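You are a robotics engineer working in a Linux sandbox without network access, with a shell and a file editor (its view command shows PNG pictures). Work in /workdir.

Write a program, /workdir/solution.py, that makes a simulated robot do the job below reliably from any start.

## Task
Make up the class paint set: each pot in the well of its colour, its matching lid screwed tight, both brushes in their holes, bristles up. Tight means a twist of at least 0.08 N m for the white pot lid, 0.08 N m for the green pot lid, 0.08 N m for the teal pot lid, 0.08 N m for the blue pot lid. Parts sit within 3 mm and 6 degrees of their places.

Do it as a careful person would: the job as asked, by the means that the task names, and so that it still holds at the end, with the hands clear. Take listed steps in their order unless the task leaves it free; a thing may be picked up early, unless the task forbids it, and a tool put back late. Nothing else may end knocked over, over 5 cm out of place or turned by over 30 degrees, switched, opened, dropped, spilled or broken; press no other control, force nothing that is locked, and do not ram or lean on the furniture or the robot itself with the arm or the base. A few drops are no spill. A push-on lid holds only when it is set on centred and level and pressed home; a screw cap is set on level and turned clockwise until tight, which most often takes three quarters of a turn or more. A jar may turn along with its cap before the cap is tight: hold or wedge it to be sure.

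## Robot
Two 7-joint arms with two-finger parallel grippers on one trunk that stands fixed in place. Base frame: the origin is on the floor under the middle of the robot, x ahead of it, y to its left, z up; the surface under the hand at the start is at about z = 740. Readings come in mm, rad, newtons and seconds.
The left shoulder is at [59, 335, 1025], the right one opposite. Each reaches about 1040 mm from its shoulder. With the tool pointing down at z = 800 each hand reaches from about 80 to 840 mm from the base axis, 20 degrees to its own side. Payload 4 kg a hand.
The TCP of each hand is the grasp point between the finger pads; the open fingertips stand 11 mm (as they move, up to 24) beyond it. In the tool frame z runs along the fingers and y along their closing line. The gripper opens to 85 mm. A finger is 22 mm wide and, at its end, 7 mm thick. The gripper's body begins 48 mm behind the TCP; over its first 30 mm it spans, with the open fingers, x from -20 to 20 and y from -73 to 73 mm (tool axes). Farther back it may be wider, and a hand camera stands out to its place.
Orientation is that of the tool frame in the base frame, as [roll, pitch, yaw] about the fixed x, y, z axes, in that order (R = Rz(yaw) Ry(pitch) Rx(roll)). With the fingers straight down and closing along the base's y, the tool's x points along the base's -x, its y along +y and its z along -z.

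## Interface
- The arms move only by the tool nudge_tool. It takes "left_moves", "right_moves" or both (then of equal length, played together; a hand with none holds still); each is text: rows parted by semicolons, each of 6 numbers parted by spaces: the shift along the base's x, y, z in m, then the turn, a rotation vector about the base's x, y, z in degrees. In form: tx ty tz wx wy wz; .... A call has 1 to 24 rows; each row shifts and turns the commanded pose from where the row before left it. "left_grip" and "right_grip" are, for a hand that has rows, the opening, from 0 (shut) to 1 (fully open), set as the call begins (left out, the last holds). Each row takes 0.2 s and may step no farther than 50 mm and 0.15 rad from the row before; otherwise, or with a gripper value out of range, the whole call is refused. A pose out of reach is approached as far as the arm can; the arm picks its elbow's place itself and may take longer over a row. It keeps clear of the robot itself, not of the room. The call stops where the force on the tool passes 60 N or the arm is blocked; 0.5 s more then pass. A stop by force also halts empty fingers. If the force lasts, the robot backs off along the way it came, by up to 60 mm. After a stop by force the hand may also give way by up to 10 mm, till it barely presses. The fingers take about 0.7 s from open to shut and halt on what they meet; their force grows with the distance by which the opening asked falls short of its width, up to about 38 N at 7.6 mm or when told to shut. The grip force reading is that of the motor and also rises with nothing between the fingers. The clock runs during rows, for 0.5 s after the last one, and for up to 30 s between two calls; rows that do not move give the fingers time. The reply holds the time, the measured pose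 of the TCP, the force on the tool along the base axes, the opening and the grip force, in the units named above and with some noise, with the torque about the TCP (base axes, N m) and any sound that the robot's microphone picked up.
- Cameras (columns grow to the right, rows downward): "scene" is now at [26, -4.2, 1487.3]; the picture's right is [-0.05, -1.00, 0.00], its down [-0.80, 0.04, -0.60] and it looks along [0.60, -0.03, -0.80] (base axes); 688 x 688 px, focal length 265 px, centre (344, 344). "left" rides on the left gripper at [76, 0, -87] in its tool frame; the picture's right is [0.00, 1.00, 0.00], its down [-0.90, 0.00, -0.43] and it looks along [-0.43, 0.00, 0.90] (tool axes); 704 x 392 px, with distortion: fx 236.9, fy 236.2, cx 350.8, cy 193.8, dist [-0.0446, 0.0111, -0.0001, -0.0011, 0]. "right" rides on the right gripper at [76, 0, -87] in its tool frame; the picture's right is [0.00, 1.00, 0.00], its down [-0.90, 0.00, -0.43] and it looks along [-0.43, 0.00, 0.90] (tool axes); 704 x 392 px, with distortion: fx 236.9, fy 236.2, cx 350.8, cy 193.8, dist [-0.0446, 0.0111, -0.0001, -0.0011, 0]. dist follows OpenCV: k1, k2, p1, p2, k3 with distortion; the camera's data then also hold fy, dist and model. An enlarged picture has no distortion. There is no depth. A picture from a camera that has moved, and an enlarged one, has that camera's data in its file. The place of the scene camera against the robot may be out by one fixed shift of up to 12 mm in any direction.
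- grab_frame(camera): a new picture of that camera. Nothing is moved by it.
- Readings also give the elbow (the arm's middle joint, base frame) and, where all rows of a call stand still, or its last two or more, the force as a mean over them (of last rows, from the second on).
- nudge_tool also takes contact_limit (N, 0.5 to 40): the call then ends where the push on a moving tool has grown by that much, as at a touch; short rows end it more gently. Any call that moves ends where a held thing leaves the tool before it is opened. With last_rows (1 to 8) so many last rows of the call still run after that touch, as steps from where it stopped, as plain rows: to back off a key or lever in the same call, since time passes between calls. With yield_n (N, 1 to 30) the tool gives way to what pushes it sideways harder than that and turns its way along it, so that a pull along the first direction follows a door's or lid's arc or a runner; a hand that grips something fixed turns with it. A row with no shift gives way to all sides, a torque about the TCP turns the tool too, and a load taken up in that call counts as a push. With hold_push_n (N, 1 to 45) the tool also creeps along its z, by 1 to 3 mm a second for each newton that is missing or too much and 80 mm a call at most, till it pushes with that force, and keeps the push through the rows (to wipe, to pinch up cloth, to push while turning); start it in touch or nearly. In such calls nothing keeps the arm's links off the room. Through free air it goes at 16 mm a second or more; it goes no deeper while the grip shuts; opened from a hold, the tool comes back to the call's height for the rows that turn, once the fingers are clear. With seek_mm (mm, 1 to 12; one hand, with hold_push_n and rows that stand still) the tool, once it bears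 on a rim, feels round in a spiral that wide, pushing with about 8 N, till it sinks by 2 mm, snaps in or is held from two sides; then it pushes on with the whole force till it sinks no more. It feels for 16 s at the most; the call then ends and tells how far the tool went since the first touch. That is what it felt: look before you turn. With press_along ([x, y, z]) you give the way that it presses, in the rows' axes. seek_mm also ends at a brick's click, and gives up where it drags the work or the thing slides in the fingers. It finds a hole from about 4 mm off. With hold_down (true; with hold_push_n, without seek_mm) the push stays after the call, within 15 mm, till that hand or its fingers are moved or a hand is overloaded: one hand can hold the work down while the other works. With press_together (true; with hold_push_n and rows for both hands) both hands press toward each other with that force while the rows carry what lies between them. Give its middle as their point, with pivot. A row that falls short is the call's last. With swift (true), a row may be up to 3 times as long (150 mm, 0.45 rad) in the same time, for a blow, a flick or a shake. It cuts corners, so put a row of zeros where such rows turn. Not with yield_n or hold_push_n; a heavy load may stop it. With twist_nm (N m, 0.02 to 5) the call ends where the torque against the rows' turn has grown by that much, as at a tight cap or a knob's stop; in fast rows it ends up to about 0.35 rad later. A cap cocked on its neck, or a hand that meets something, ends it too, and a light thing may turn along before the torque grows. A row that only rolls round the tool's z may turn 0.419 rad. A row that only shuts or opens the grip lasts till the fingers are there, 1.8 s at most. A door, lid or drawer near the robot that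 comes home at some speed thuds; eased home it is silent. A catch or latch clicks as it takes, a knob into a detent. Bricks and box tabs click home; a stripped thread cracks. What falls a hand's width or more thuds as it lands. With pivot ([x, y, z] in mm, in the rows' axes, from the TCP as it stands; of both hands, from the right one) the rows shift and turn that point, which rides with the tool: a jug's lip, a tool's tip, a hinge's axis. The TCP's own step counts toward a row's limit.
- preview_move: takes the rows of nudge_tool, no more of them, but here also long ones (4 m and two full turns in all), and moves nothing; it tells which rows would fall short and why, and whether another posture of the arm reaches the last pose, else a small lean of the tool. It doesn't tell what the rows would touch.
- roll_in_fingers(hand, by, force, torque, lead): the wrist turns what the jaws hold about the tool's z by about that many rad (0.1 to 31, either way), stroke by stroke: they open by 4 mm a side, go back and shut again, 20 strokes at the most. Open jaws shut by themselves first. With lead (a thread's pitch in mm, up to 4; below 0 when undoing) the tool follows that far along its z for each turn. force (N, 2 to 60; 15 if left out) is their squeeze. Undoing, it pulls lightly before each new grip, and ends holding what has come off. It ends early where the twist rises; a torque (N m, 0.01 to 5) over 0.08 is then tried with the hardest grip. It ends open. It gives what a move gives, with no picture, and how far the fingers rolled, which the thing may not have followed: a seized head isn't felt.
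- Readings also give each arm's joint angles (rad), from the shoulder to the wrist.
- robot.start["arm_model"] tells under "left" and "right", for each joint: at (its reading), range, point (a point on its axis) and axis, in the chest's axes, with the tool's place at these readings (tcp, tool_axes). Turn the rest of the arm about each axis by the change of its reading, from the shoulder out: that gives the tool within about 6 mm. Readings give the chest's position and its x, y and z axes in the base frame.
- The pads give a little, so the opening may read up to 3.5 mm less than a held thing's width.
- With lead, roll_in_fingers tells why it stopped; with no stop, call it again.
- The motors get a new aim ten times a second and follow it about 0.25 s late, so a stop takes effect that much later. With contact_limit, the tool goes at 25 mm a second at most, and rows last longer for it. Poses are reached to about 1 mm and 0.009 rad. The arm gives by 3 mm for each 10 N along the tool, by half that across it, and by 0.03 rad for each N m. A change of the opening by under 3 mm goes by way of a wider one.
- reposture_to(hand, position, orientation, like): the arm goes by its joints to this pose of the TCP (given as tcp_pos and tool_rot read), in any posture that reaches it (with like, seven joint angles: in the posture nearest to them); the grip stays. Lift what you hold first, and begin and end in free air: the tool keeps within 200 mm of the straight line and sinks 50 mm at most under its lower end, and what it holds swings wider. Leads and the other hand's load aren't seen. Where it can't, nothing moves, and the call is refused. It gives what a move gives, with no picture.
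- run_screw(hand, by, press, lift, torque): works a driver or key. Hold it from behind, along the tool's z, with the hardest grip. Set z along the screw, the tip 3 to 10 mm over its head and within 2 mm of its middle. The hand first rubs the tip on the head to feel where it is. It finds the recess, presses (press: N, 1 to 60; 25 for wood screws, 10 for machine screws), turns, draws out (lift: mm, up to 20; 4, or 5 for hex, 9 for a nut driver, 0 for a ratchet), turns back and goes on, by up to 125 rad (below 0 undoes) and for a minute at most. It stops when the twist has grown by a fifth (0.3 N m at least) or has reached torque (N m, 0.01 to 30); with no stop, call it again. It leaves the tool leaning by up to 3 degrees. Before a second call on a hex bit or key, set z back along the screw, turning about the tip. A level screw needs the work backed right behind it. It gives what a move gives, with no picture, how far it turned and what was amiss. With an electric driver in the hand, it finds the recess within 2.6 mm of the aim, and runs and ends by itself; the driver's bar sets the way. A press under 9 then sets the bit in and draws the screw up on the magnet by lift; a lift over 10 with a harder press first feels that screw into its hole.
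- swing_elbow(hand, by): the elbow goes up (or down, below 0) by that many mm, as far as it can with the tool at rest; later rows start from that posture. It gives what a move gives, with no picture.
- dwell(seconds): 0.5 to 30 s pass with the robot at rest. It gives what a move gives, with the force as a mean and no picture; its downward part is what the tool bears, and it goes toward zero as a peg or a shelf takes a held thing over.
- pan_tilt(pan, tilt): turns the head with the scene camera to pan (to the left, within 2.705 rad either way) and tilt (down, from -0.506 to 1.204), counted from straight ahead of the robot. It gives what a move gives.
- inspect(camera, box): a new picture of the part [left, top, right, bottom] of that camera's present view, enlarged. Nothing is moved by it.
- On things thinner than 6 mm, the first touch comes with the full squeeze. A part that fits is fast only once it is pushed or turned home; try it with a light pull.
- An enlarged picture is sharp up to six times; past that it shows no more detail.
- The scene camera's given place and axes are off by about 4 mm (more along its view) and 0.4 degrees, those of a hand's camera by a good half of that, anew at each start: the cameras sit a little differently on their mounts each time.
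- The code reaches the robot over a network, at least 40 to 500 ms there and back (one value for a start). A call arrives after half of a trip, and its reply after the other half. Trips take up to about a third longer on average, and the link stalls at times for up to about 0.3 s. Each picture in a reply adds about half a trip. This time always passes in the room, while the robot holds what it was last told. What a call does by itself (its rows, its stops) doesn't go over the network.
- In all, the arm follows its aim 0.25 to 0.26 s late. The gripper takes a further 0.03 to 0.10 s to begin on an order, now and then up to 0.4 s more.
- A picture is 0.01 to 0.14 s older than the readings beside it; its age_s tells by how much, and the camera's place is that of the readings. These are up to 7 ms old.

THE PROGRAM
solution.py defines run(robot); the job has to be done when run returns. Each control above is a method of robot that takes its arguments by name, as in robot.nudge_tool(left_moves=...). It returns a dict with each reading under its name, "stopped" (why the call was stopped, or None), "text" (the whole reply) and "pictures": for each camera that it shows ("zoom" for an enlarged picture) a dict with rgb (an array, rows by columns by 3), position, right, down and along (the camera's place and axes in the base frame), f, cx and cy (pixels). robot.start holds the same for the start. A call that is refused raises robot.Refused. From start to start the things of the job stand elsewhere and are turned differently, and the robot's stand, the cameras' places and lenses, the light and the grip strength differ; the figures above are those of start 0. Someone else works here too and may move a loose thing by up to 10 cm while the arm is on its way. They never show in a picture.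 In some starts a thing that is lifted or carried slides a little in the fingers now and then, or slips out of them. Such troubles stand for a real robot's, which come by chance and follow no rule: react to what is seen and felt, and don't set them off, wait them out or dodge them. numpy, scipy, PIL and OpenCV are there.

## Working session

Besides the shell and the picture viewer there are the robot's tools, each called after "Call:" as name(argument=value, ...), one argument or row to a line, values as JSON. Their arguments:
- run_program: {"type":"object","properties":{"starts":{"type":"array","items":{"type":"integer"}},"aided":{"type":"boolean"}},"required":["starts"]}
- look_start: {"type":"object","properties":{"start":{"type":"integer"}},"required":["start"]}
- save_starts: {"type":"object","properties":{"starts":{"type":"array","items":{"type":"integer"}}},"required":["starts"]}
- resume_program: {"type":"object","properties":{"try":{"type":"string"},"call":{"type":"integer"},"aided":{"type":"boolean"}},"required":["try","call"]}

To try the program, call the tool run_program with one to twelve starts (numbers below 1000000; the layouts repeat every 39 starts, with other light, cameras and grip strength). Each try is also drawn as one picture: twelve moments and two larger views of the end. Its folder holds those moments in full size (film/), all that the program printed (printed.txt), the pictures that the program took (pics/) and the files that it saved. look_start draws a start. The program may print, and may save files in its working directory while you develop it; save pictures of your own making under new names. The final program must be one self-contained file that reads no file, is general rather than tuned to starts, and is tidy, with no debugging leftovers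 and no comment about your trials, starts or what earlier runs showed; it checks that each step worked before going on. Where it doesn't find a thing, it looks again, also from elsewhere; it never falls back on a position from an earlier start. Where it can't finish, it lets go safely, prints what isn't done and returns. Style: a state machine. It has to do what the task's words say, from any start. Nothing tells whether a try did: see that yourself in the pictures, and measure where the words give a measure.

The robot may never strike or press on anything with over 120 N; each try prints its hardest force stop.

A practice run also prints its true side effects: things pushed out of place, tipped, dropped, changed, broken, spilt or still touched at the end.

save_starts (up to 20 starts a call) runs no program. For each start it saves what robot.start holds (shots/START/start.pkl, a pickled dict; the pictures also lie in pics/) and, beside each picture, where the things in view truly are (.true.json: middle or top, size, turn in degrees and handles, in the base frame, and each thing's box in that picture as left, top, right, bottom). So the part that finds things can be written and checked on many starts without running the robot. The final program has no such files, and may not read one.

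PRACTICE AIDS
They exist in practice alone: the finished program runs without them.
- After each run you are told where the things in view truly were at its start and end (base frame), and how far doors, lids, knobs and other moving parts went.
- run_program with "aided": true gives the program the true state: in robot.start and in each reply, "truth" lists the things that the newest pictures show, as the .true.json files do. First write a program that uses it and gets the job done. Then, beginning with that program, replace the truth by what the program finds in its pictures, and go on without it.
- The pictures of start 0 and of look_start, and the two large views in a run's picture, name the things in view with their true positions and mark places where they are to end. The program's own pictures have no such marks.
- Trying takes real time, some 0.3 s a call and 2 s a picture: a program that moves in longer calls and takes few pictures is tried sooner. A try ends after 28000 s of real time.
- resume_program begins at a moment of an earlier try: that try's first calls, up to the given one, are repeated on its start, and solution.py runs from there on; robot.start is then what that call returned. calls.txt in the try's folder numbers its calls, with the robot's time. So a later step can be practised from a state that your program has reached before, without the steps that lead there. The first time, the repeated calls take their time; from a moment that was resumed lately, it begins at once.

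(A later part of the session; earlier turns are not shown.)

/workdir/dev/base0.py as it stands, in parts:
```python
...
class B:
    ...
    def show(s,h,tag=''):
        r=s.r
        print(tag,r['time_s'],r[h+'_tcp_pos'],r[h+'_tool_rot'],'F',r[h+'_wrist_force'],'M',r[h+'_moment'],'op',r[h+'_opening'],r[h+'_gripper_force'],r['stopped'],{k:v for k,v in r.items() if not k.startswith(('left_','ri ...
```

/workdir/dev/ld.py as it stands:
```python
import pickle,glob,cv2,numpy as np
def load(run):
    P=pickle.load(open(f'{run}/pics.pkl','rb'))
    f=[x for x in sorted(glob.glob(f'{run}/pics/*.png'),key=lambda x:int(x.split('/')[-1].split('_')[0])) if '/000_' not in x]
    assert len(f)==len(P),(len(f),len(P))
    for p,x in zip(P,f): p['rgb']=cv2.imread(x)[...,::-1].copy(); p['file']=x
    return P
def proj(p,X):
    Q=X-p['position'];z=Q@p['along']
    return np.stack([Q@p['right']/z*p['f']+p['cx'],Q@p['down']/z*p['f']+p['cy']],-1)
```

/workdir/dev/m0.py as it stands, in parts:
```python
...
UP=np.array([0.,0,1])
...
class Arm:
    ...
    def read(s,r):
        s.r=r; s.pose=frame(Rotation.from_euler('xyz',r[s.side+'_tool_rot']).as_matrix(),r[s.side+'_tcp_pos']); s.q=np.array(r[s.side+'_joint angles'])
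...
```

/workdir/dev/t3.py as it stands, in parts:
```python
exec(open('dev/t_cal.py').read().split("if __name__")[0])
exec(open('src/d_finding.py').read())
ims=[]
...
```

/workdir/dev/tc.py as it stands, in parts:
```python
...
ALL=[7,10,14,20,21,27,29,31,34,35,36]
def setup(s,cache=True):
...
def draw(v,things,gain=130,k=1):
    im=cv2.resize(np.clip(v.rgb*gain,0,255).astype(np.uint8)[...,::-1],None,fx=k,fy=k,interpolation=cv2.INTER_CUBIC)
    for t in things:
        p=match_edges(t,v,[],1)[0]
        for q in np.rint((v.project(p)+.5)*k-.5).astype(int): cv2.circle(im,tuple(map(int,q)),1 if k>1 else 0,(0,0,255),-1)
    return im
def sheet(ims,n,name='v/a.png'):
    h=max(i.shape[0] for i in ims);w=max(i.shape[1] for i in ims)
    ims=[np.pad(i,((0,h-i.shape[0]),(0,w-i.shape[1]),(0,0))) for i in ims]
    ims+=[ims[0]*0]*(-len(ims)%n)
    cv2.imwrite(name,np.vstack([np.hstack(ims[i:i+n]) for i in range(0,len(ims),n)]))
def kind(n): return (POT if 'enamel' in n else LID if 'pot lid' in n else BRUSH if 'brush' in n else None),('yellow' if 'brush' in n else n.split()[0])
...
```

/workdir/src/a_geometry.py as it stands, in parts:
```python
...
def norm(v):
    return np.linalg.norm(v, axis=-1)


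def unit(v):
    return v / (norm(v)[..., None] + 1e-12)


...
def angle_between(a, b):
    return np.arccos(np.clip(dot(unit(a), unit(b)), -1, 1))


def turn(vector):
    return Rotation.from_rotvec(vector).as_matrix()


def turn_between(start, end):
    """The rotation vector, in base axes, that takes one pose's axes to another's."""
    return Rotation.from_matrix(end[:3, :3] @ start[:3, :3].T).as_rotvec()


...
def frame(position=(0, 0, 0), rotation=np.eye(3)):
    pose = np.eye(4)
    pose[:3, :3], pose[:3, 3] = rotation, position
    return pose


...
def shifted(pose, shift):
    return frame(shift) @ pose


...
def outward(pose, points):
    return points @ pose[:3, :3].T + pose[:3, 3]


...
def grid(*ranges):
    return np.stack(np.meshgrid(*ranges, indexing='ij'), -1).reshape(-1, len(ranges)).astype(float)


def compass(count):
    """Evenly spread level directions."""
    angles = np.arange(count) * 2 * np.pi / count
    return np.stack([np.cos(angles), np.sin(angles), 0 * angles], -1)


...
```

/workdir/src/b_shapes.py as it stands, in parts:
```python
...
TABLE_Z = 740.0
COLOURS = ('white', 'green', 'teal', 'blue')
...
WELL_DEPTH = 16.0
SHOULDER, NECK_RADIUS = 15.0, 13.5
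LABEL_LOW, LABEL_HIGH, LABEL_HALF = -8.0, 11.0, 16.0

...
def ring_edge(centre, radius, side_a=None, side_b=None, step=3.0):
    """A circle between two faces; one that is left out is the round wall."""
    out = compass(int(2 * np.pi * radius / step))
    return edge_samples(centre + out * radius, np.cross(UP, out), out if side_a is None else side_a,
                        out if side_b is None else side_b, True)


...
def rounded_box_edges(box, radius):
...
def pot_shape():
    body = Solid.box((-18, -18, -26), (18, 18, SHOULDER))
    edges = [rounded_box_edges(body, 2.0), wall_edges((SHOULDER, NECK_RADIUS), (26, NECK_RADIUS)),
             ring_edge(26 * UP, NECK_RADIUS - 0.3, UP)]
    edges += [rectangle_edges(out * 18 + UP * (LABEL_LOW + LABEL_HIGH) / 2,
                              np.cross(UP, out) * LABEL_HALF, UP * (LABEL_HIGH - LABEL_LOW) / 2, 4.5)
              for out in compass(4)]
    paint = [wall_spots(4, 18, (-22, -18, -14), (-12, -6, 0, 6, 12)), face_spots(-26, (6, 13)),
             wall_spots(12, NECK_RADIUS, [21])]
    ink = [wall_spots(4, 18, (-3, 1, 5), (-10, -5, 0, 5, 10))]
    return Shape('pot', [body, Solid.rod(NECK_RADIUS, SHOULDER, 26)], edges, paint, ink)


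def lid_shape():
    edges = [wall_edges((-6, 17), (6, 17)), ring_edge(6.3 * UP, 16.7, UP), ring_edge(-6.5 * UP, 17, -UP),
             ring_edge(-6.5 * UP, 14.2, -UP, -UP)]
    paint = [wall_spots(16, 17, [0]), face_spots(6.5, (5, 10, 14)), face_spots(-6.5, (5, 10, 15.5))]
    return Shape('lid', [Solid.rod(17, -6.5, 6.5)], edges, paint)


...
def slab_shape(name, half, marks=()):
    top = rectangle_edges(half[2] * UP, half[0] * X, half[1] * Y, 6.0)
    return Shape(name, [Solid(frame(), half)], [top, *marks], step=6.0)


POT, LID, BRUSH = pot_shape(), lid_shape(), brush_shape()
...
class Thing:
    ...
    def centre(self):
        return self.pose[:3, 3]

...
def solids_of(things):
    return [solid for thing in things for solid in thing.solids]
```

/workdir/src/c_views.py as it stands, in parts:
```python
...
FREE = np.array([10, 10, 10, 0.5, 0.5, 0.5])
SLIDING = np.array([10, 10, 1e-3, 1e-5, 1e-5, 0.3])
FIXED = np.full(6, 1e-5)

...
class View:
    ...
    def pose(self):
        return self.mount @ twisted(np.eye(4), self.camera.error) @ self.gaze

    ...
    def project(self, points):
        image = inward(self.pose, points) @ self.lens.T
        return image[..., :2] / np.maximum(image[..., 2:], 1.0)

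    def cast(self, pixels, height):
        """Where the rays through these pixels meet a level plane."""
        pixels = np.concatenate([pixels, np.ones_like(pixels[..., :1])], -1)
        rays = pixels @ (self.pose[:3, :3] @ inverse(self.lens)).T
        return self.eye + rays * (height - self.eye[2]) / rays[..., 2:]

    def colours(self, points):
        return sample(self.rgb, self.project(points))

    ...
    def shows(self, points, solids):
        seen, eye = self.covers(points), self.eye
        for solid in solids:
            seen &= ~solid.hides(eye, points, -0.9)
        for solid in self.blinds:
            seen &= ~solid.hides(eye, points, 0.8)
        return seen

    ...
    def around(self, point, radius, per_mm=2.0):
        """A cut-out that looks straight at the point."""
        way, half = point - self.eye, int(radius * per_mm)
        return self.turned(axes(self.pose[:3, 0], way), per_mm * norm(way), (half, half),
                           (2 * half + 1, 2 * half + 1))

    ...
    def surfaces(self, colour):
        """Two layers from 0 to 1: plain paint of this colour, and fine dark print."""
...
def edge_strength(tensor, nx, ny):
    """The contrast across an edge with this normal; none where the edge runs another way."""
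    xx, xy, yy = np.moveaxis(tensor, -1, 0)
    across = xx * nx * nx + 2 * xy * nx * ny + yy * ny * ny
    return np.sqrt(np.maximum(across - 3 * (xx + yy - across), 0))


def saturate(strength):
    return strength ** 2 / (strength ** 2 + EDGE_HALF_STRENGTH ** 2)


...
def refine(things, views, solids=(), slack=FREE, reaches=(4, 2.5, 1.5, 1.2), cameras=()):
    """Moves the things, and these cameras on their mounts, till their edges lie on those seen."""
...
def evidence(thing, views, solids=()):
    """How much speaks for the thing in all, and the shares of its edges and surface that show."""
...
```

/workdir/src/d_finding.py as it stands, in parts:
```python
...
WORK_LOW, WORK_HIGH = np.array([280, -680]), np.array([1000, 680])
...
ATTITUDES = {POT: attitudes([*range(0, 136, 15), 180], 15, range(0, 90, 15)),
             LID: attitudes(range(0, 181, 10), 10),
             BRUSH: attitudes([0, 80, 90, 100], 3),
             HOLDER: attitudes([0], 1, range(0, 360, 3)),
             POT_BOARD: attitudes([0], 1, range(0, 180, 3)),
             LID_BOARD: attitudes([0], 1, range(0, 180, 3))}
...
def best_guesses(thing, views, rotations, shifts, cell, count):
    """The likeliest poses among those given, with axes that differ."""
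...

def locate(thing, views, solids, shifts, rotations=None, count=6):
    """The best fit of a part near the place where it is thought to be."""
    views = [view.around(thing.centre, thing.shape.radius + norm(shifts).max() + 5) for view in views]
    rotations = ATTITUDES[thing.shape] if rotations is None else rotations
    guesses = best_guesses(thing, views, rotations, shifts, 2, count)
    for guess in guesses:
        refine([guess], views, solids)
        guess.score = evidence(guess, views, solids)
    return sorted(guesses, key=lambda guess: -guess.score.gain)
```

View /workdir/v/a.png

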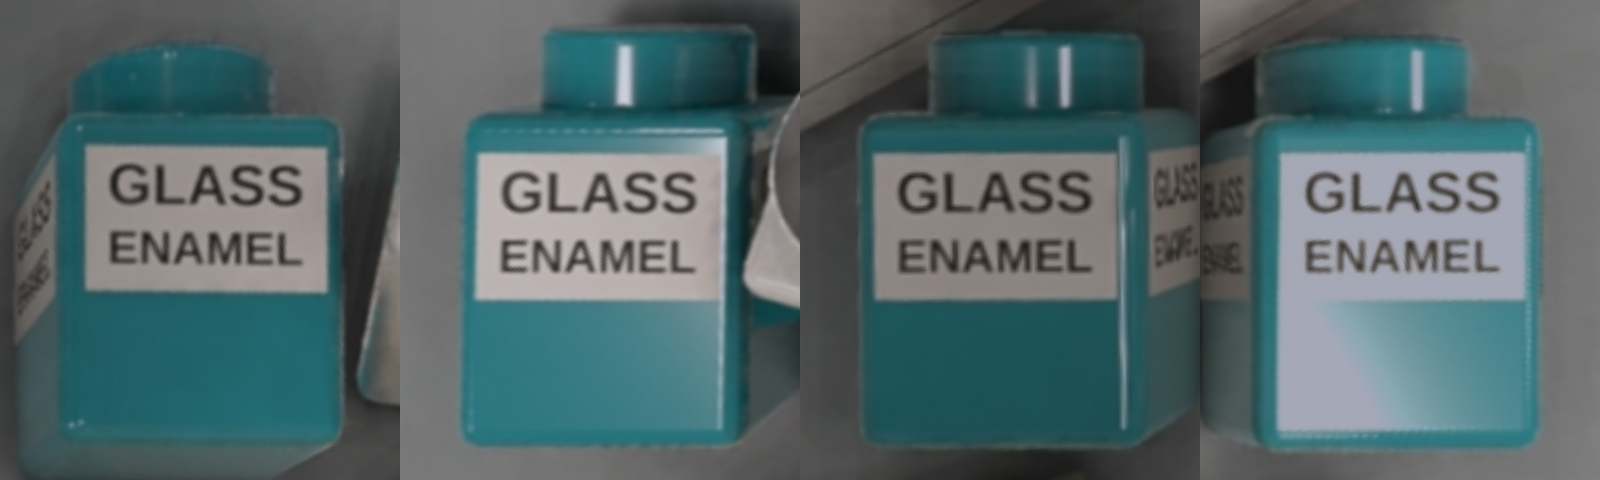

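```bash
cd /workdir && python - <<'EOF'
s=open('src/b_shapes.py').read()
s=s.replace("15.0, 13.5","15.0, 13.25").replace("-8.0, 11.0, 16.0","-7.4, 10.9, 15.3").replace("rounded_box_edges(body, 2.0)","rounded_box_edges(body, 2.5)").replace("ring_edge(6.3 * UP, 16.7, UP)","ring_edge(6.4 * UP, 16.85, UP)").replace("14.2, -UP","14.45, -UP")
open('src/b_shapes.py','w').write(s)
s=open('src/d_finding.py').read()
s=s[:s.index("def locate")]+'''def looks_flipped(lid, views, solids):
    """Whether the face taken for a lid's top is its hollow: the top is evenly lit."""
    disc, vote = np.vstack([compass(24) * radius for radius in (4, 7, 10, 12, 13.5, 15)]), 0.0
    for view in views:
        facing = lid.axis @ unit(view.eye - lid.centre)
        points = outward(lid.pose, disc + UP * 6.5 * np.sign(facing))
        points = points[view.shows(points, solids)]
        if abs(facing) > 0.25 and len(points) > len(disc) / 2:
            dark, bright = np.percentile(view.colours(points).max(-1), [20, 80])
            vote += facing * (0.2 - min(np.log(bright / dark), 0.5))
    return vote < 0


def locate(thing, views, solids, shifts, rotations=None, slack=FREE):
    """The best fit of a part near the place where it is thought to be."""
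    views = [view.around(thing.centre, thing.shape.radius + norm(shifts).max() + 5) for view in views]
    rotations = ATTITUDES[thing.shape] if rotations is None else rotations
    guesses = best_guesses(thing, views, rotations, shifts, 2, 6)
    for guess in guesses:
        if len(views) == 1 and slack is FREE:
            guess.pose = set_down(guess, views[0].eye, solids)
        refine([guess], views, solids, slack if len(views) > 1 else np.minimum(slack, RESTING))
        if guess.shape is LID and looks_flipped(guess, views, solids):
            guess.pose = guess.pose @ frame(rotation=turn(np.pi * X))
            refine([guess], views, solids, slack, (1.5, 1.2))
        guess.score = evidence(guess, views, solids)
    return max(guesses, key=lambda guess: guess.score.gain)


def set_down(thing, eye, solids):
    """Slides a thing along its line of sight to where it rests on the table or on a solid."""
    ray, skin = (eye - thing.centre) / (eye - thing.centre)[2], thing.skin
    lifts = TABLE_Z - skin[:, 2].min() + np.arange(0, 30, 2)
    trials = skin + lifts[:, None, None] * ray
    depths = np.max([0 * lifts] + [-solid.distance(trials).min(-1) for solid in solids
                                   if solid.half[0] > 50], axis=0)
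    return shifted(thing.pose, ray * lifts[np.argmin(depths + 0.25 * lifts)])


def table_points(view, step):
    """The places on the table that every so many pixels of the view show."""
    rows, columns = np.mgrid[:view.rgb.shape[0]:step, :view.rgb.shape[1]:step]
    return view.cast(np.dstack([columns, rows]), TABLE_Z)


def silhouettes(view, things, margin):
    mask = np.zeros(view.rgb.shape[:2], np.uint8)
    for thing in things:
        cv2.fillConvexPoly(mask, cv2.convexHull(view.project(thing.skin).astype(np.int32)), 1)
    return cv2.dilate(mask, np.ones((2 * margin + 1,) * 2)) > 0


class Backdrop:
    """What stands behind the work, known by its long foot edges: a step with a leaning wall on it."""
    STEP, LEAN = 64.0, 0.25

    def __init__(self, view, slabs):
        places = table_points(view, 1)
        edges = saturate(1.5 * edge_strength(view.tensor, 0, 1)) * ~silhouettes(view, slabs, 12)
        is_long = cv2.blur(cv2.dilate(edges, np.ones((7, 1))), (150, 1)) > 0.65
        is_long &= places[..., 0] > max(slab.centre[0] for slab in slabs) + 50
        front = np.where(is_long, places[..., 0] + 2, WORK_HIGH[0]).min(0)[::-1]
        front = np.minimum(front, np.percentile(front, 30) + 20)
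        self.y, self.x = places[0, ::-1, 1], ndimage.grey_opening(front, 200)

    def depth(self, points):
        return points[..., 0] - np.interp(points[..., 1], self.y, self.x)

    def distance(self, points):
        height, depth = points[..., 2] - TABLE_Z, self.depth(points)
        return np.minimum(np.maximum(-depth, height - self.STEP), self.LEAN * height - depth)


def colour_spots(view, shape, colour, is_open):
    """The pixels round which most of a colour is gathered."""
    mask = (view.surfaces(colour)[..., 0] > 0.5) & is_open
    mask = cv2.morphologyEx(mask.astype(np.uint8), cv2.MORPH_OPEN, np.ones((5, 5)))
    density, spots = cv2.GaussianBlur(mask.astype(np.float32), (0, 0), 0.8 * shape.radius), []
    while len(spots) < 5 and density.max() * shape.radius ** 2 > 45:
        spots.append(np.array(cv2.minMaxLoc(density)[3]))
        cv2.circle(density, spots[-1], int(1.7 * shape.radius), 0, -1)
    return spots


def sightings(view, shape, colour, is_open, solids):
    """Fits of a part at each place of its colour in the head camera's view."""
    reach = {POT: 20, LID: 12, BRUSH: 34}[shape]
    shifts = grid(range(-reach, reach + 1, 2), range(-reach, reach + 1, 2), [0])
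    return [locate(Thing(shape, frame(view.cast(spot, TABLE_Z + 0.7 * shape.radius)), colour),
                   [view], solids, shifts) for spot in colour_spots(view, shape, colour, is_open)]


'''
open('src/d_finding.py','w').write(s)
s=open('src/c_views.py').read()
s=s.replace("FIXED = np.full(6, 1e-5)","RESTING = np.array([10, 10, 1e-3, 0.5, 0.5, 0.5])")
open('src/c_views.py','w').write(s)
EOF
cat > dev/t7.py <<'EOF'
exec(open('dev/tc.py').read().split("if __name")[0])
ims=[]
for s in [int(a) for a in sys.argv[1:]] or ALL:
    P,C,th,m,T=setup(s)
    t0=time.time()
    B=Backdrop(m,th)
    print(s,B.x[100::150].round())
    op=B.depth(table_points(m,1))<-3
    im=np.clip(m.rgb*100,0,255).astype(np.uint8)
    for col,c in zip(COLOURS+('yellow',),[(255,0,255),(0,255,0),(0,255,255),(0,0,255),(255,255,0)]): im[m.surfaces(col)[...,0]>.5]=c
    im[~op]//=2
    ims.append(cv2.resize(im[...,::-1],None,fx=.32,fy=.32,interpolation=cv2.INTER_AREA))
sheet(ims,3)
EOF
python dev/t7.py
```

```text
7 [840. 840. 819. 821. 821. 816. 811. 840. 840. 820. 820. 840. 840.]
10 [839. 839. 839. 820. 820. 811. 810. 811. 813. 820. 820. 820. 839.]
14 [791. 791. 771. 770. 782. 781. 774. 768. 764. 770. 769. 791. 791.]
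20 [793. 793. 769. 773. 775. 773. 773. 772. 777. 793. 771. 793. 793.]
21 [794. 794. 770. 770. 782. 780. 776. 773. 774. 774. 769. 794. 794.]
27 [849. 821. 822. 840. 835. 832. 828. 829. 829. 819. 849. 849. 849.]
29 [792. 770. 770. 786. 784. 779. 774. 770. 770. 770. 775. 792. 792.]
31 [899. 899. 869. 879. 879. 880. 880. 876. 875. 871. 868. 899. 899.]
34 [795. 775. 776. 776. 769. 770. 774. 775. 775. 769. 795. 795. 795.]
35 [788. 788. 768. 768. 788. 768. 761. 754. 748. 774. 776. 788. 788.]
36 [788. 788. 768. 770. 771. 771. 766. 765. 769. 769. 768. 788. 788.]
```

View /workdir/v/a.png

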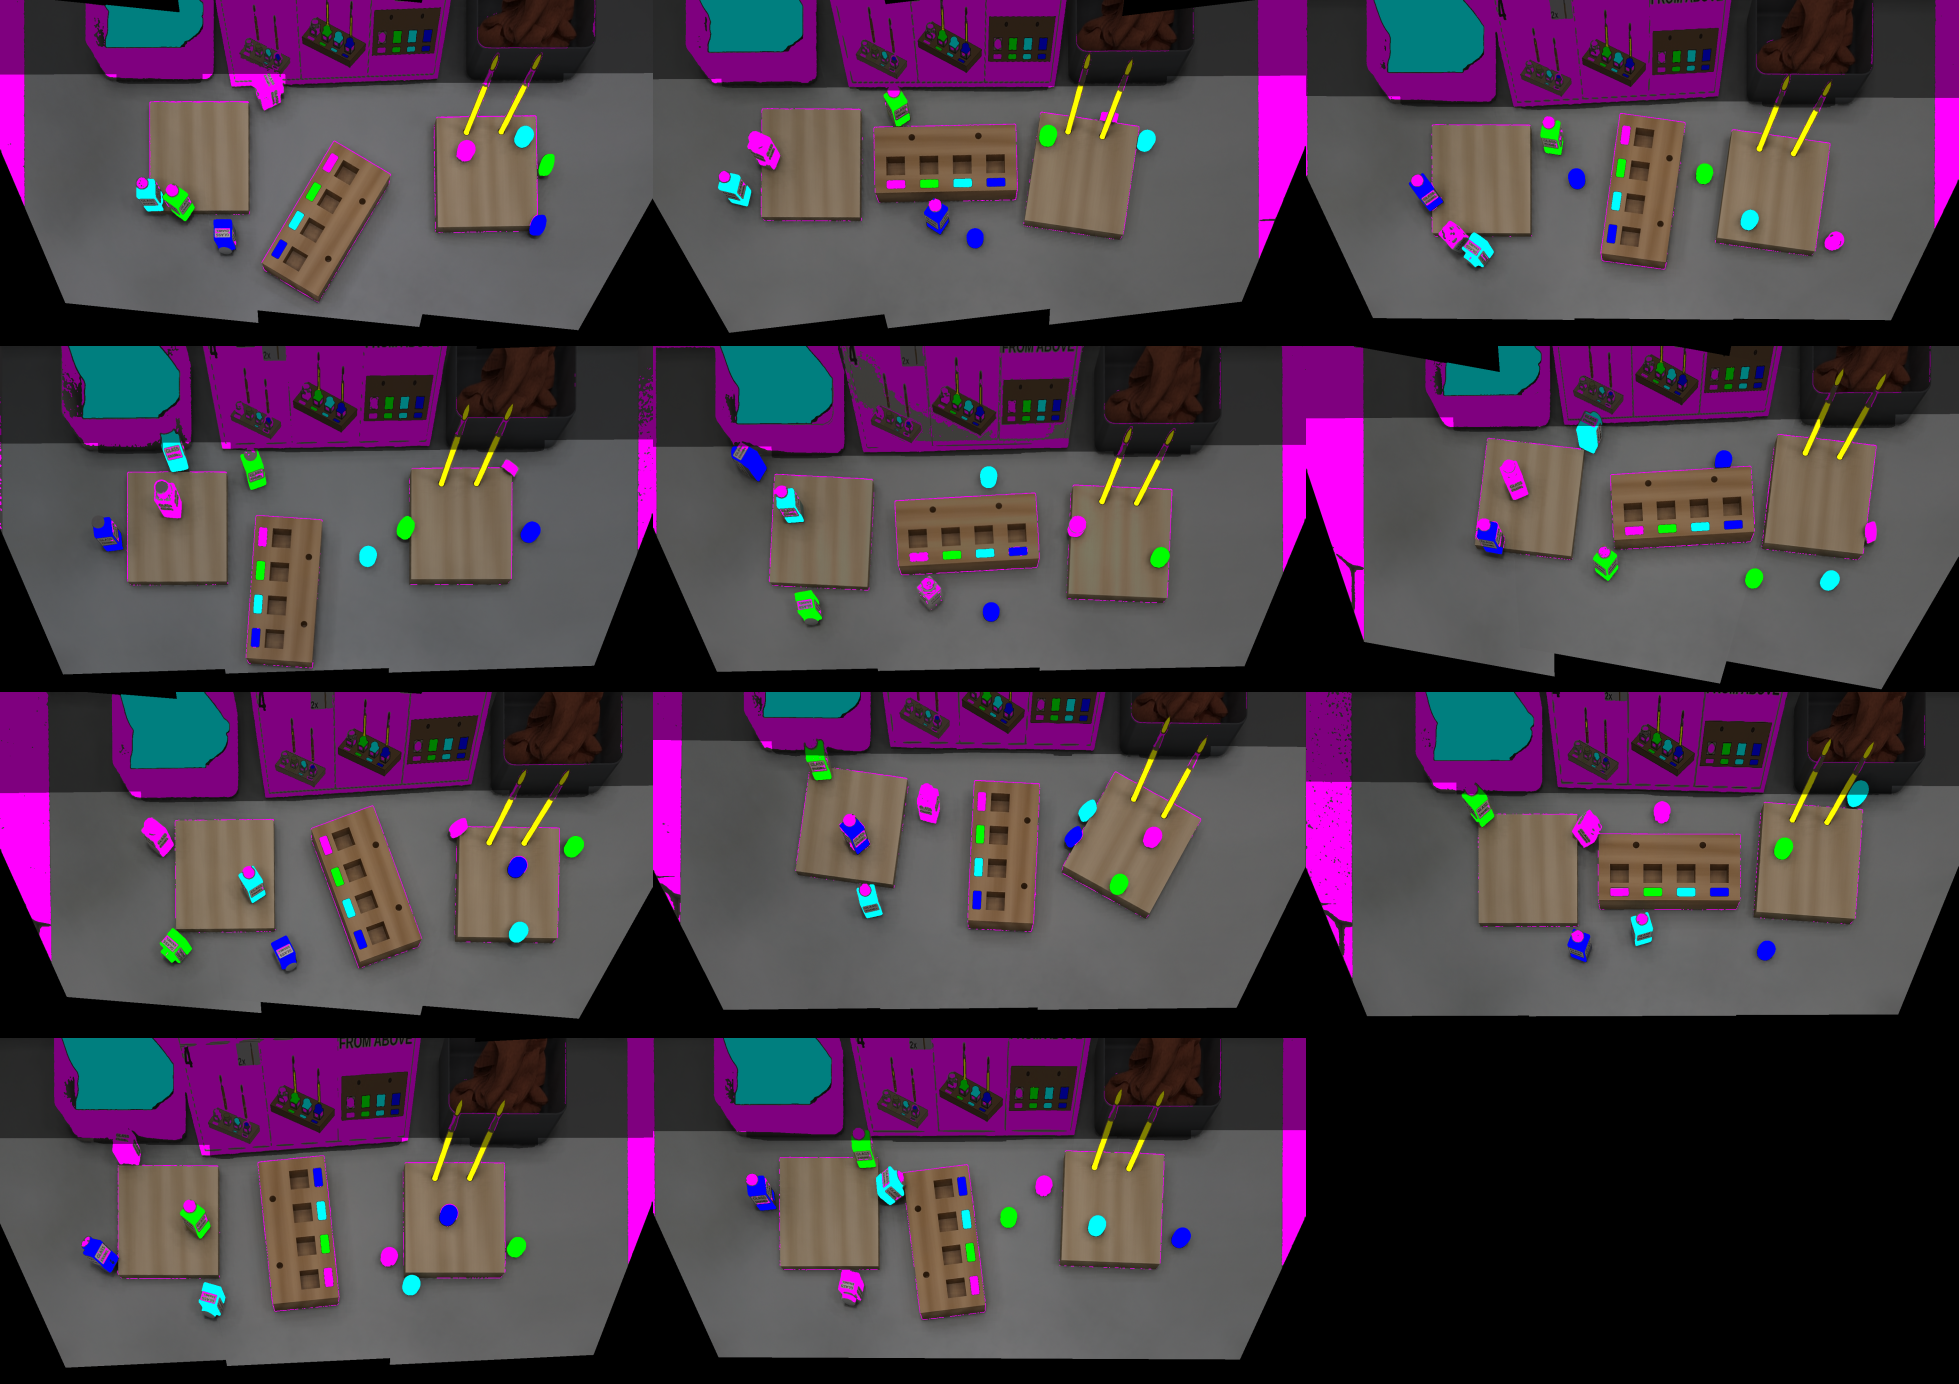

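```bash
cd /workdir && python - <<'EOF'
s=open('src/d_finding.py').read()
s=s.replace("""        self.y, self.x = places[0, ::-1, 1], ndimage.grey_opening(front, 200)
""","""        front = np.minimum(ndimage.grey_opening(front, 240), ndimage.minimum_filter1d(front, 130) + 2)
        self.y, self.x = places[0, ::-1, 1], front
""")
s=s[:s.index("def colour_spots")]+'''def colour_spots(view, shape, colour, is_open):
    """The pixels round which a colour is gathered, leaving out areas too large for a part."""
    mask = (view.surfaces(colour)[..., 0] > 0.3) & is_open
    mask = cv2.morphologyEx(mask.astype(np.uint8), cv2.MORPH_OPEN, np.ones((5, 5)))
    _, blobs, stats, _ = cv2.connectedComponentsWithStats(mask)
    mask[stats[blobs, cv2.CC_STAT_AREA] > 12000] = 0
    size = min(shape.radius, 45)
    density, spots = cv2.GaussianBlur(mask.astype(np.float32), (0, 0), 0.7 * size), []
    while len(spots) < 6 and density.max() * size ** 2 > 45:
        spots.append(np.array(cv2.minMaxLoc(density)[3]))
        cv2.circle(density, spots[-1], int(2 * size), 0, -1)
    return spots


def sightings(view, shape, colour, is_open, solids):
    """Fits of a part at each place of its colour in a view from above."""
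    reach = {POT: 22, LID: 14, BRUSH: 50}[shape]
    shifts = grid(range(-reach, reach + 1, 2), range(-reach, reach + 1, 2), [0])
    heights = (TABLE_Z + 12, TABLE_Z + 81) if shape is BRUSH else (TABLE_Z + 0.7 * shape.radius,)
    return [locate(Thing(shape, frame(view.cast(spot, height)), colour), [view], solids, shifts)
            for spot in colour_spots(view, shape, colour, is_open) for height in heights]


'''
open('src/d_finding.py','w').write(s)
EOF
cat > dev/t7.py <<'EOF'
exec(open('dev/tc.py').read().split("if __name")[0])
ims=[];S={}
for s in [int(a) for a in sys.argv[1:]] or ALL:
    P,C,th,m,T=setup(s)
    t0=time.time()
    B=Backdrop(m,th)
    op=B.depth(table_points(m,1))<-3
    patch=slab_shape('p',(19,9,.1))
    op&=~silhouettes(m,[Thing(patch,th[0].pose@frame(p)) for p in PATCHES],3)
    parts=[]
    for sh,col in [(BRUSH,'yellow')]*2+[(sh,c) for c in COLOURS[::-1] for sh in (POT,LID)]:
        G=sorted(sightings(m,sh,col,op&~silhouettes(m,parts,4),solids_of(th+parts)),key=lambda g:-g.score.gain)
        if not G: print(s,sh.name,col,'none');continue
        g=G[0];parts.append(g)
        t=min([t for t in T if kind(t['name'])==(sh,col)],key=lambda t:norm(t['centre']-g.centre))
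        e=g.centre-t['centre'];tilt=np.degrees(angle_between(g.axis,UP))
        S.setdefault(sh.name,[]).append(g.score)
        far=[x for x in G if norm(x.centre-g.centre)>40]
        if sh is not BRUSH: S.setdefault(sh.name+' false',[]).extend(x.score for x in far)
        if norm(e)>5 or abs(tilt-t['tilt'])>10 or (sh is not BRUSH and far and far[0].score.gain>.6*g.score.gain):
            print(s,g,e.round(),round(tilt),t['tilt'],np.array(g.score),far and np.array(far[0].score));ims.append(draw(m.around(g.centre,50),[g]))
print(time.time()-t0)
for k,v in S.items(): print(k,len(v),*np.percentile(v,[0,10,50,90,100],axis=0))
sheet(ims,9)
EOF
python dev/t7.py
```

```text
7 yellow brush [-12.   6.  12.] 1 0 [58.49  0.82  0.86] [57.64  0.81  0.71]
7 yellow brush [-11.   4.  12.] 2 0 [58.37  0.84  0.89] [47.5   0.69  0.56]
7 teal pot [ 0.  1. -0.] 0 0 [69.35  0.75  0.79] [49.98  0.78  0.31]
7 green pot [ 0.  1. -0.] 0 0 [63.72  0.78  0.8 ] [56.43  0.76  0.35]
10 yellow brush [ 66. -19. -45.] 79 0 [60.05  0.83  0.67] [58.99  0.86  0.82]
10 yellow brush [-11.   3.  12.] 2 0 [59.76  0.86  0.9 ] [45.14  0.72  0.76]
10 blue lid [ 4.  0. -6.] 1 0 [53.76  0.93  0.95] []
10 teal lid [ 4. -3. -5.] 0 0 [47.91  0.9   0.94] []
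10 white lid [-200. -322.   -1.] 41 47 [16.31  0.29  0.92] [15.85  0.65  0.78]
14 yellow brush [-8.  4. 12.] 3 0 [58.92  0.86  0.86] [58.69  0.86  0.87]
14 yellow brush [ 62. -24. -45.] 79 0 [57.83  0.78  0.69] [55.97  0.85  0.75]
14 blue lid [ 6.  1. -7.] 1 0 [51.47  0.91  0.95] []
14 white pot [-4. -3.  3.] 17 20 [27.63  0.58  0.43] [11.66  0.35  0.42]
20 yellow brush [-10.   3.  12.] 3 0 [59.35  0.86  0.86] [56.67  0.82  0.76]
20 yellow brush [-11.   4.  12.] 3 0 [60.05  0.86  0.9 ] [43.74  0.64  0.58]
20 blue lid [ 2. -3. -5.] 0 0 [48.35  0.88  0.95] []
20 teal pot [-6. -3.  1.] 40 25 [53.65  0.63  0.75] [7.99 0.26 0.52]
20 teal lid [ 6. -1. -9.] 1 0 [52.99  0.93  0.96] []
20 white lid [-0. -1.  1.] 136 46 [25.97  0.87  0.73] [13.71  0.78  0.  ]
21 yellow brush [-9.  3. 12.] 2 0 [57.76  0.85  0.9 ] [56.66  0.81  0.88]
21 yellow brush [-10.   5.  12.] 2 0 [57.41  0.84  0.83] [53.65  0.75  0.63]
21 blue lid [ 5. -0. -8.] 1 0 [54.3   0.93  0.96] []
27 yellow brush [-10.   7.  12.] 2 0 [60.17  0.82  0.87] [60.    0.82  0.87]
27 yellow brush [-11.   6.  12.] 2 0 [59.84  0.82  0.87] []
27 blue lid [-10.   4.  11.] 47 0 [36.16  0.78  0.87] []
27 teal lid [ 6. -3. -7.] 0 0 [52.12  0.93  0.96] []
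27 green lid [ 5. -2. -7.] 1 0 [53.3   0.93  0.96] []
29 yellow brush [-10.   6.  12.] 2 0 [61.35  0.87  0.87] [59.49  0.88  0.85]
29 yellow brush [-9.  5. 12.] 3 0 [59.84  0.89  0.88] [55.22  0.8   0.59]
29 white lid [-4.  2.  6.] 44 42 [33.49  0.76  0.89] [15.85  0.55  0.83]
31 yellow brush [-11.   4.  12.] 4 0 [63.6   0.9   0.86] [58.35  0.83  0.76]
31 yellow brush [-11.   6.  12.] 3 0 [59.65  0.85  0.81] [50.4   0.75  0.78]
34 yellow brush [-9.  7. 12.] 3 0 [61.67  0.85  0.91] [60.94  0.85  0.91]
34 yellow brush [-10.   6.  12.] 2 0 [60.94  0.85  0.91] []
34 blue lid [ 4. -2. -5.] 1 0 [53.56  0.94  0.95] []
34 white pot [-4. -0.  4.] 42 42 [50.74  0.66  0.8 ] [19.78  0.41  0.59]
35 yellow brush [-12.   3.  12.] 2 0 [59.8   0.85  0.86] [55.26  0.81  0.9 ]
35 yellow brush [-13.   4.  12.] 2 0 [60.24  0.86  0.85] [44.16  0.66  0.56]
35 teal lid [ 2. -1. -5.] 2 0 [52.87  0.94  0.96] []
35 white pot [ 1. -5.  5.] 106 90 [41.85  0.52  0.73] [16.19  0.37  0.58]
36 yellow brush [-11.   4.  12.] 2 0 [57.38  0.82  0.83] [57.28  0.83  0.92]
36 yellow brush [-11.   3.  12.] 2 0 [56.91  0.83  0.84] [43.93  0.63  0.61]
36 blue lid [ 3. -3. -5.] 0 0 [50.47  0.92  0.95] []
21.11542510986328
brush 22 [56.91  0.78  0.67] [57.44  0.82  0.81] [59.78  0.85  0.86] [61.31  0.87  0.9 ] [63.6   0.9   0.91]
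pot 44 [26.92  0.5   0.35] [45.51  0.54  0.71] [62.25  0.75  0.79] [76.04  0.81  0.85] [82.19  0.84  0.88]
pot false 84 [-1.75  0.1   0.  ] [3.73 0.2  0.07] [9.86 0.32 0.5 ] [16.83  0.65  0.83] [56.43  0.78  0.94]
lid 44 [16.31  0.29  0.73] [35.96  0.77  0.89] [48.31  0.87  0.95] [54.14  0.93  0.96] [71.97  0.94  0.96]
lid false 35 [3.55 0.15 0.  ] [6.73 0.28 0.  ] [12.05  0.52  0.55] [16.35  0.78  0.84] [19.32  0.8   0.93]
```

View /workdir/v/a.png

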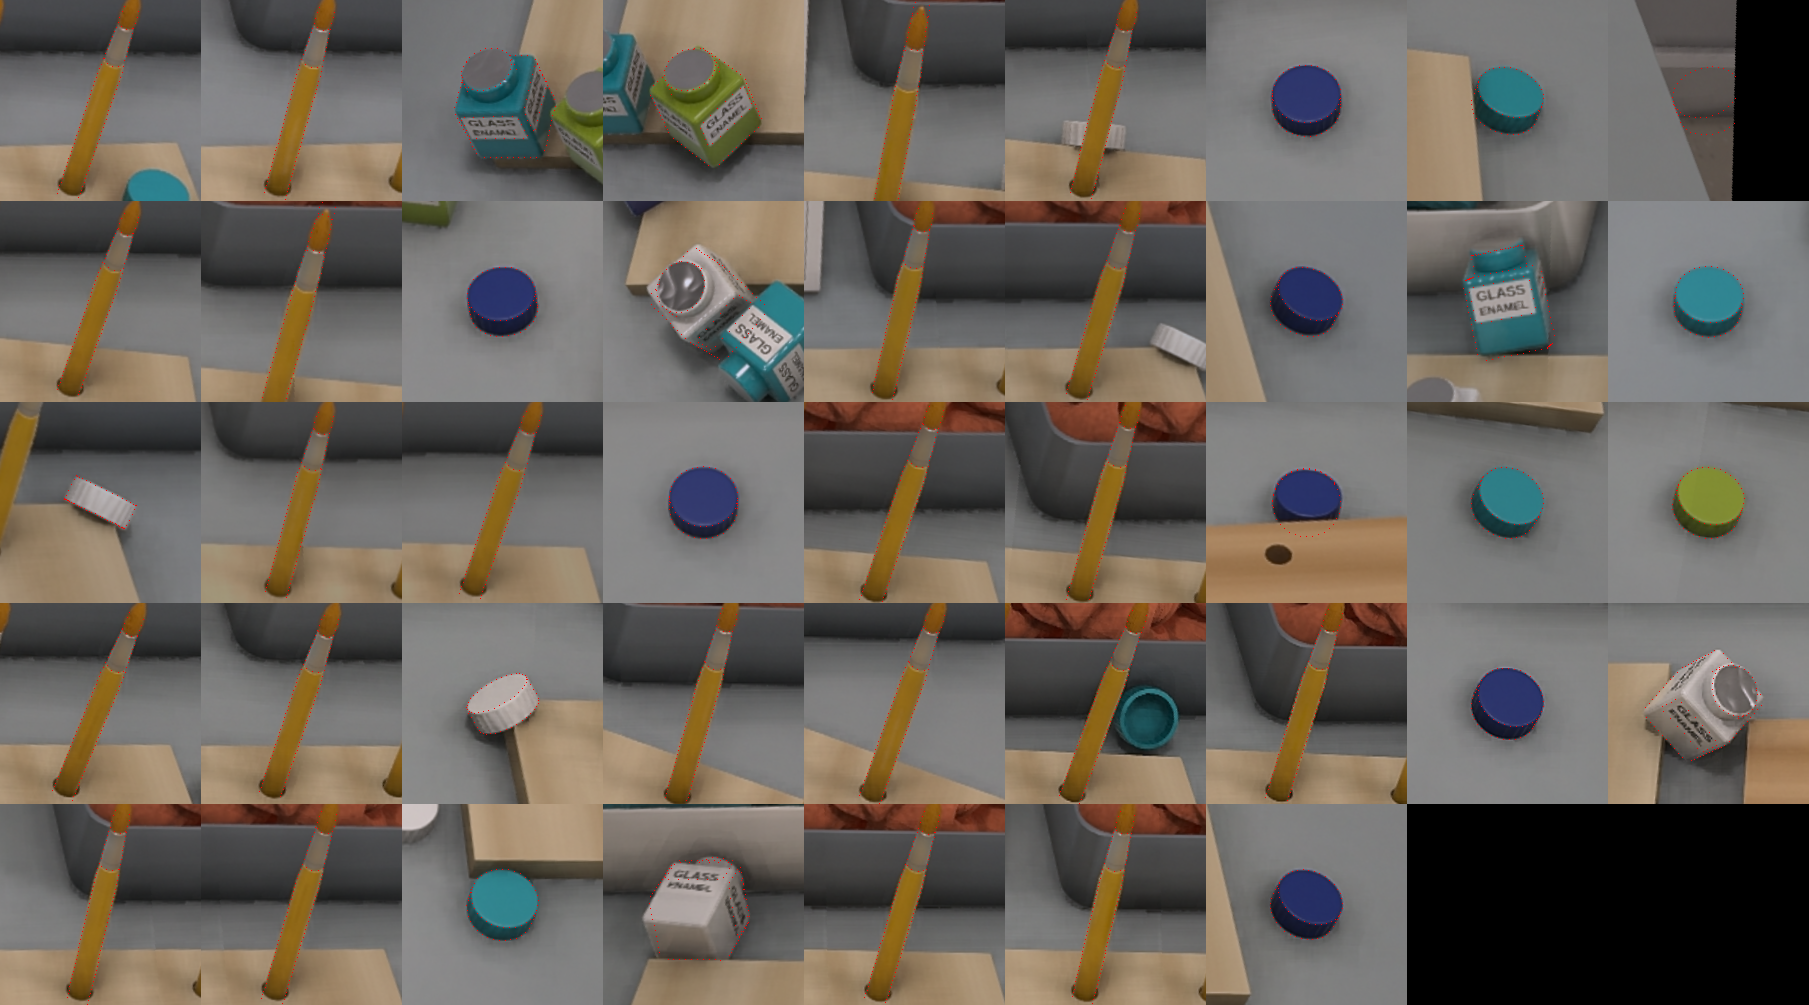

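```bash
cd /workdir
cat > dev/t8.py <<'EOF'
exec(open('dev/tc.py').read().split("if __name")[0])
from scipy.optimize import least_squares
D={'left':[],'right':[]}
for s in ALL:
    for side,q0,rows,q,pose,B in pickle.load(open(f'runs/009_start{s}/log.pkl','rb')): D[side].append((q,pose))
def fk(q,sg,o):
    R=turn(UP*o[0]);p=np.array(o[2:5])
    for i,(a,l) in enumerate(zip([UP,Y]*4,[0,o[5],0,o[6],0,o[7],0])):
        R=R@turn(a*q[i]*sg[i]);p=p+R[:,2]*l+(R[:,1]*o[8+i//2] if i in(1,3) else 0)
    return frame(p,R@turn(UP*o[1]))
for side,d in D.items():
    best=[]
    for sg in itertools.product((1,-1),repeat=2):
      for o0 in (0,np.pi):
       for o1 in (0,1.57,3.14,-1.57):
        f=lambda o:np.concatenate([np.r_[(fk(q,sg*4,o)-P)[:3,3],300*turn_between(P,fk(q,sg*4,o))] for q,P in d[::9]])
        o=[o0,o1,60,330*(1 if side=='left' else -1),1025,420.8,314.4,309.5,0,0]
        best.append((np.std(f(o)),sg,o))
    _,sg,o=min(best);r=least_squares(f,o);print(side,sg,_,r.x,np.std(r.fun))
st=pickle.load(open('shots/0/start.pkl','rb'));print(st['arm_model']['left'])
print([tuple(pickle.load(open(f'shots/{s}/start.pkl','rb'))['chest position']) for s in range(6)])
EOF
python dev/t8.py
```

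```text
left (1, 1) 197.56921657991018 [  -1.51    1.53  673.29  374.72  341.05  147.22   51.02 -541.36 -289.56   75.61] 135.59057872476856
right (-1, -1) 180.5732235185096 [   3.62    0.83  544.21 -468.13 2841.08  265.    -42.24 2079.24 -211.71   19.42] 126.11298127306361
{'at': [-0.27314, 0.48119, -0.85277, 1.39557, 0.36024, 1.42489, 2.5672], 'range': [[-3.05433, 3.05433], [-2.19911, 2.19911], [-3.05433, 3.05433], [0.03491, 2.53073], [-3.05433, 3.05433], [-2.04204, 2.04204], [-3.05433, 3.05433]], 'point': [[60.0, 330.0, -128.4], [58.6, 335.2, 0.0], [150.6, 367.6, 186.5], [241.4, 388.6, 375.2], [411.5, 271.4, 347.2], [499.4, 214.4, 331.8], [499.4, 214.2, 164.3]], 'axis': [[0.0, 0.0, -1.0], [-0.2697, 0.9629, 0.0], [0.4456, 0.1248, 0.8865], [0.4654, 0.8136, -0.3485], [0.8307, -0.5374, -0.1452], [0.5432, 0.8396, 0.0002], [0.0003, 0.0, -1.0]], 'slides': [False, False, False, False, False, False, False], 'tcp': [499.4, 214.2, 22.3], 'tool_axes': [[-1.0, -0.0001, -0.0003], [-0.0001, 1.0, 0.0], [0.0003, 0.0, -1.0]]}
[(0.1, 0.1, 1024.9), (-0.0, -0.1, 1024.8), (0.1, 0.1, 1025.1), (0.1, 0.1, 1024.9), (-0.2, -0.2, 1024.7), (-0.1, -0.1, 1024.7)]
```

```bash
cd /workdir && sed -i 's/for sg in itertools.product((1,-1),repeat=2):/for sg in [(-1,1,1,1,1,1,1)]:/; /^st=/,$d' dev/t8.py && python dev/t8.py
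```

```text
left (-1, 1, 1, 1, 1, 1, 1) 3.1010897032310774 [  -0.      3.14   59.91  329.83 1027.86  420.49  314.54  312.31   11.86  -12.79] 0.3007225988778357
right (-1, 1, 1, 1, 1, 1, 1) 215.94355968710693 [    1.37     5.06   795.66  -534.79 -1150.57   -41.05   218.82 -2291.29    81.61   296.07] 142.87766019440278
```

```bash
cd /workdir && python -c "
import pickle
st=pickle.load(open('shots/0/start.pkl','rb'));print(st['arm_model']['right'])"
sed -i 's/for sg in \[(-1,1,1,1,1,1,1)\]:/for sg in [(-1,1,1,1,1,1,1),(1,1,-1,1,-1,1,-1)]:/' dev/t8.py && python dev/t8.py
```

```text
{'at': [-0.12636, 0.33423, -0.76899, 1.53135, 0.23492, 1.37061, 2.47959], 'range': [[-3.05433, 3.05433], [-2.19911, 2.19911], [-3.05433, 3.05433], [0.03491, 2.53073], [-3.05433, 3.05433], [-2.04204, 2.04204], [-3.05433, 3.05433]], 'point': [[60.0, -330.0, -128.4], [59.3, -335.3, 0.0], [127.0, -350.4, 198.7], [191.8, -354.0, 398.9], [349.5, -223.4, 359.1], [431.3, -159.5, 338.1], [431.3, -159.3, 170.6]], 'axis': [[0.0, 0.0, 1.0], [0.1261, 0.992, 0.0], [-0.3254, 0.0413, -0.9447], [-0.5611, 0.7957, 0.2281], [-0.7734, -0.6022, 0.1982], [-0.6144, 0.789, -0.0001], [-0.0006, -0.0004, 1.0]], 'slides': [False, False, False, False, False, False, False], 'tcp': [431.4, -159.2, 28.6], 'tool_axes': [[-1.0, 0.0004, -0.0006], [0.0004, 1.0, 0.0004], [0.0006, 0.0004, -1.0]]}
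left (-1, 1, 1, 1, 1, 1, 1) 3.1010897032310774 [  -0.      3.14   59.91  329.83 1027.86  420.49  314.54  312.31   11.86  -12.79] 0.3007225988778357
right (1, 1, -1, 1, -1, 1, -1) 2.7859363523899754 [   0.      3.14   60.24 -330.39 1024.99  421.2   313.95  310.3   -11.85   13.12] 0.35089414181570733
```

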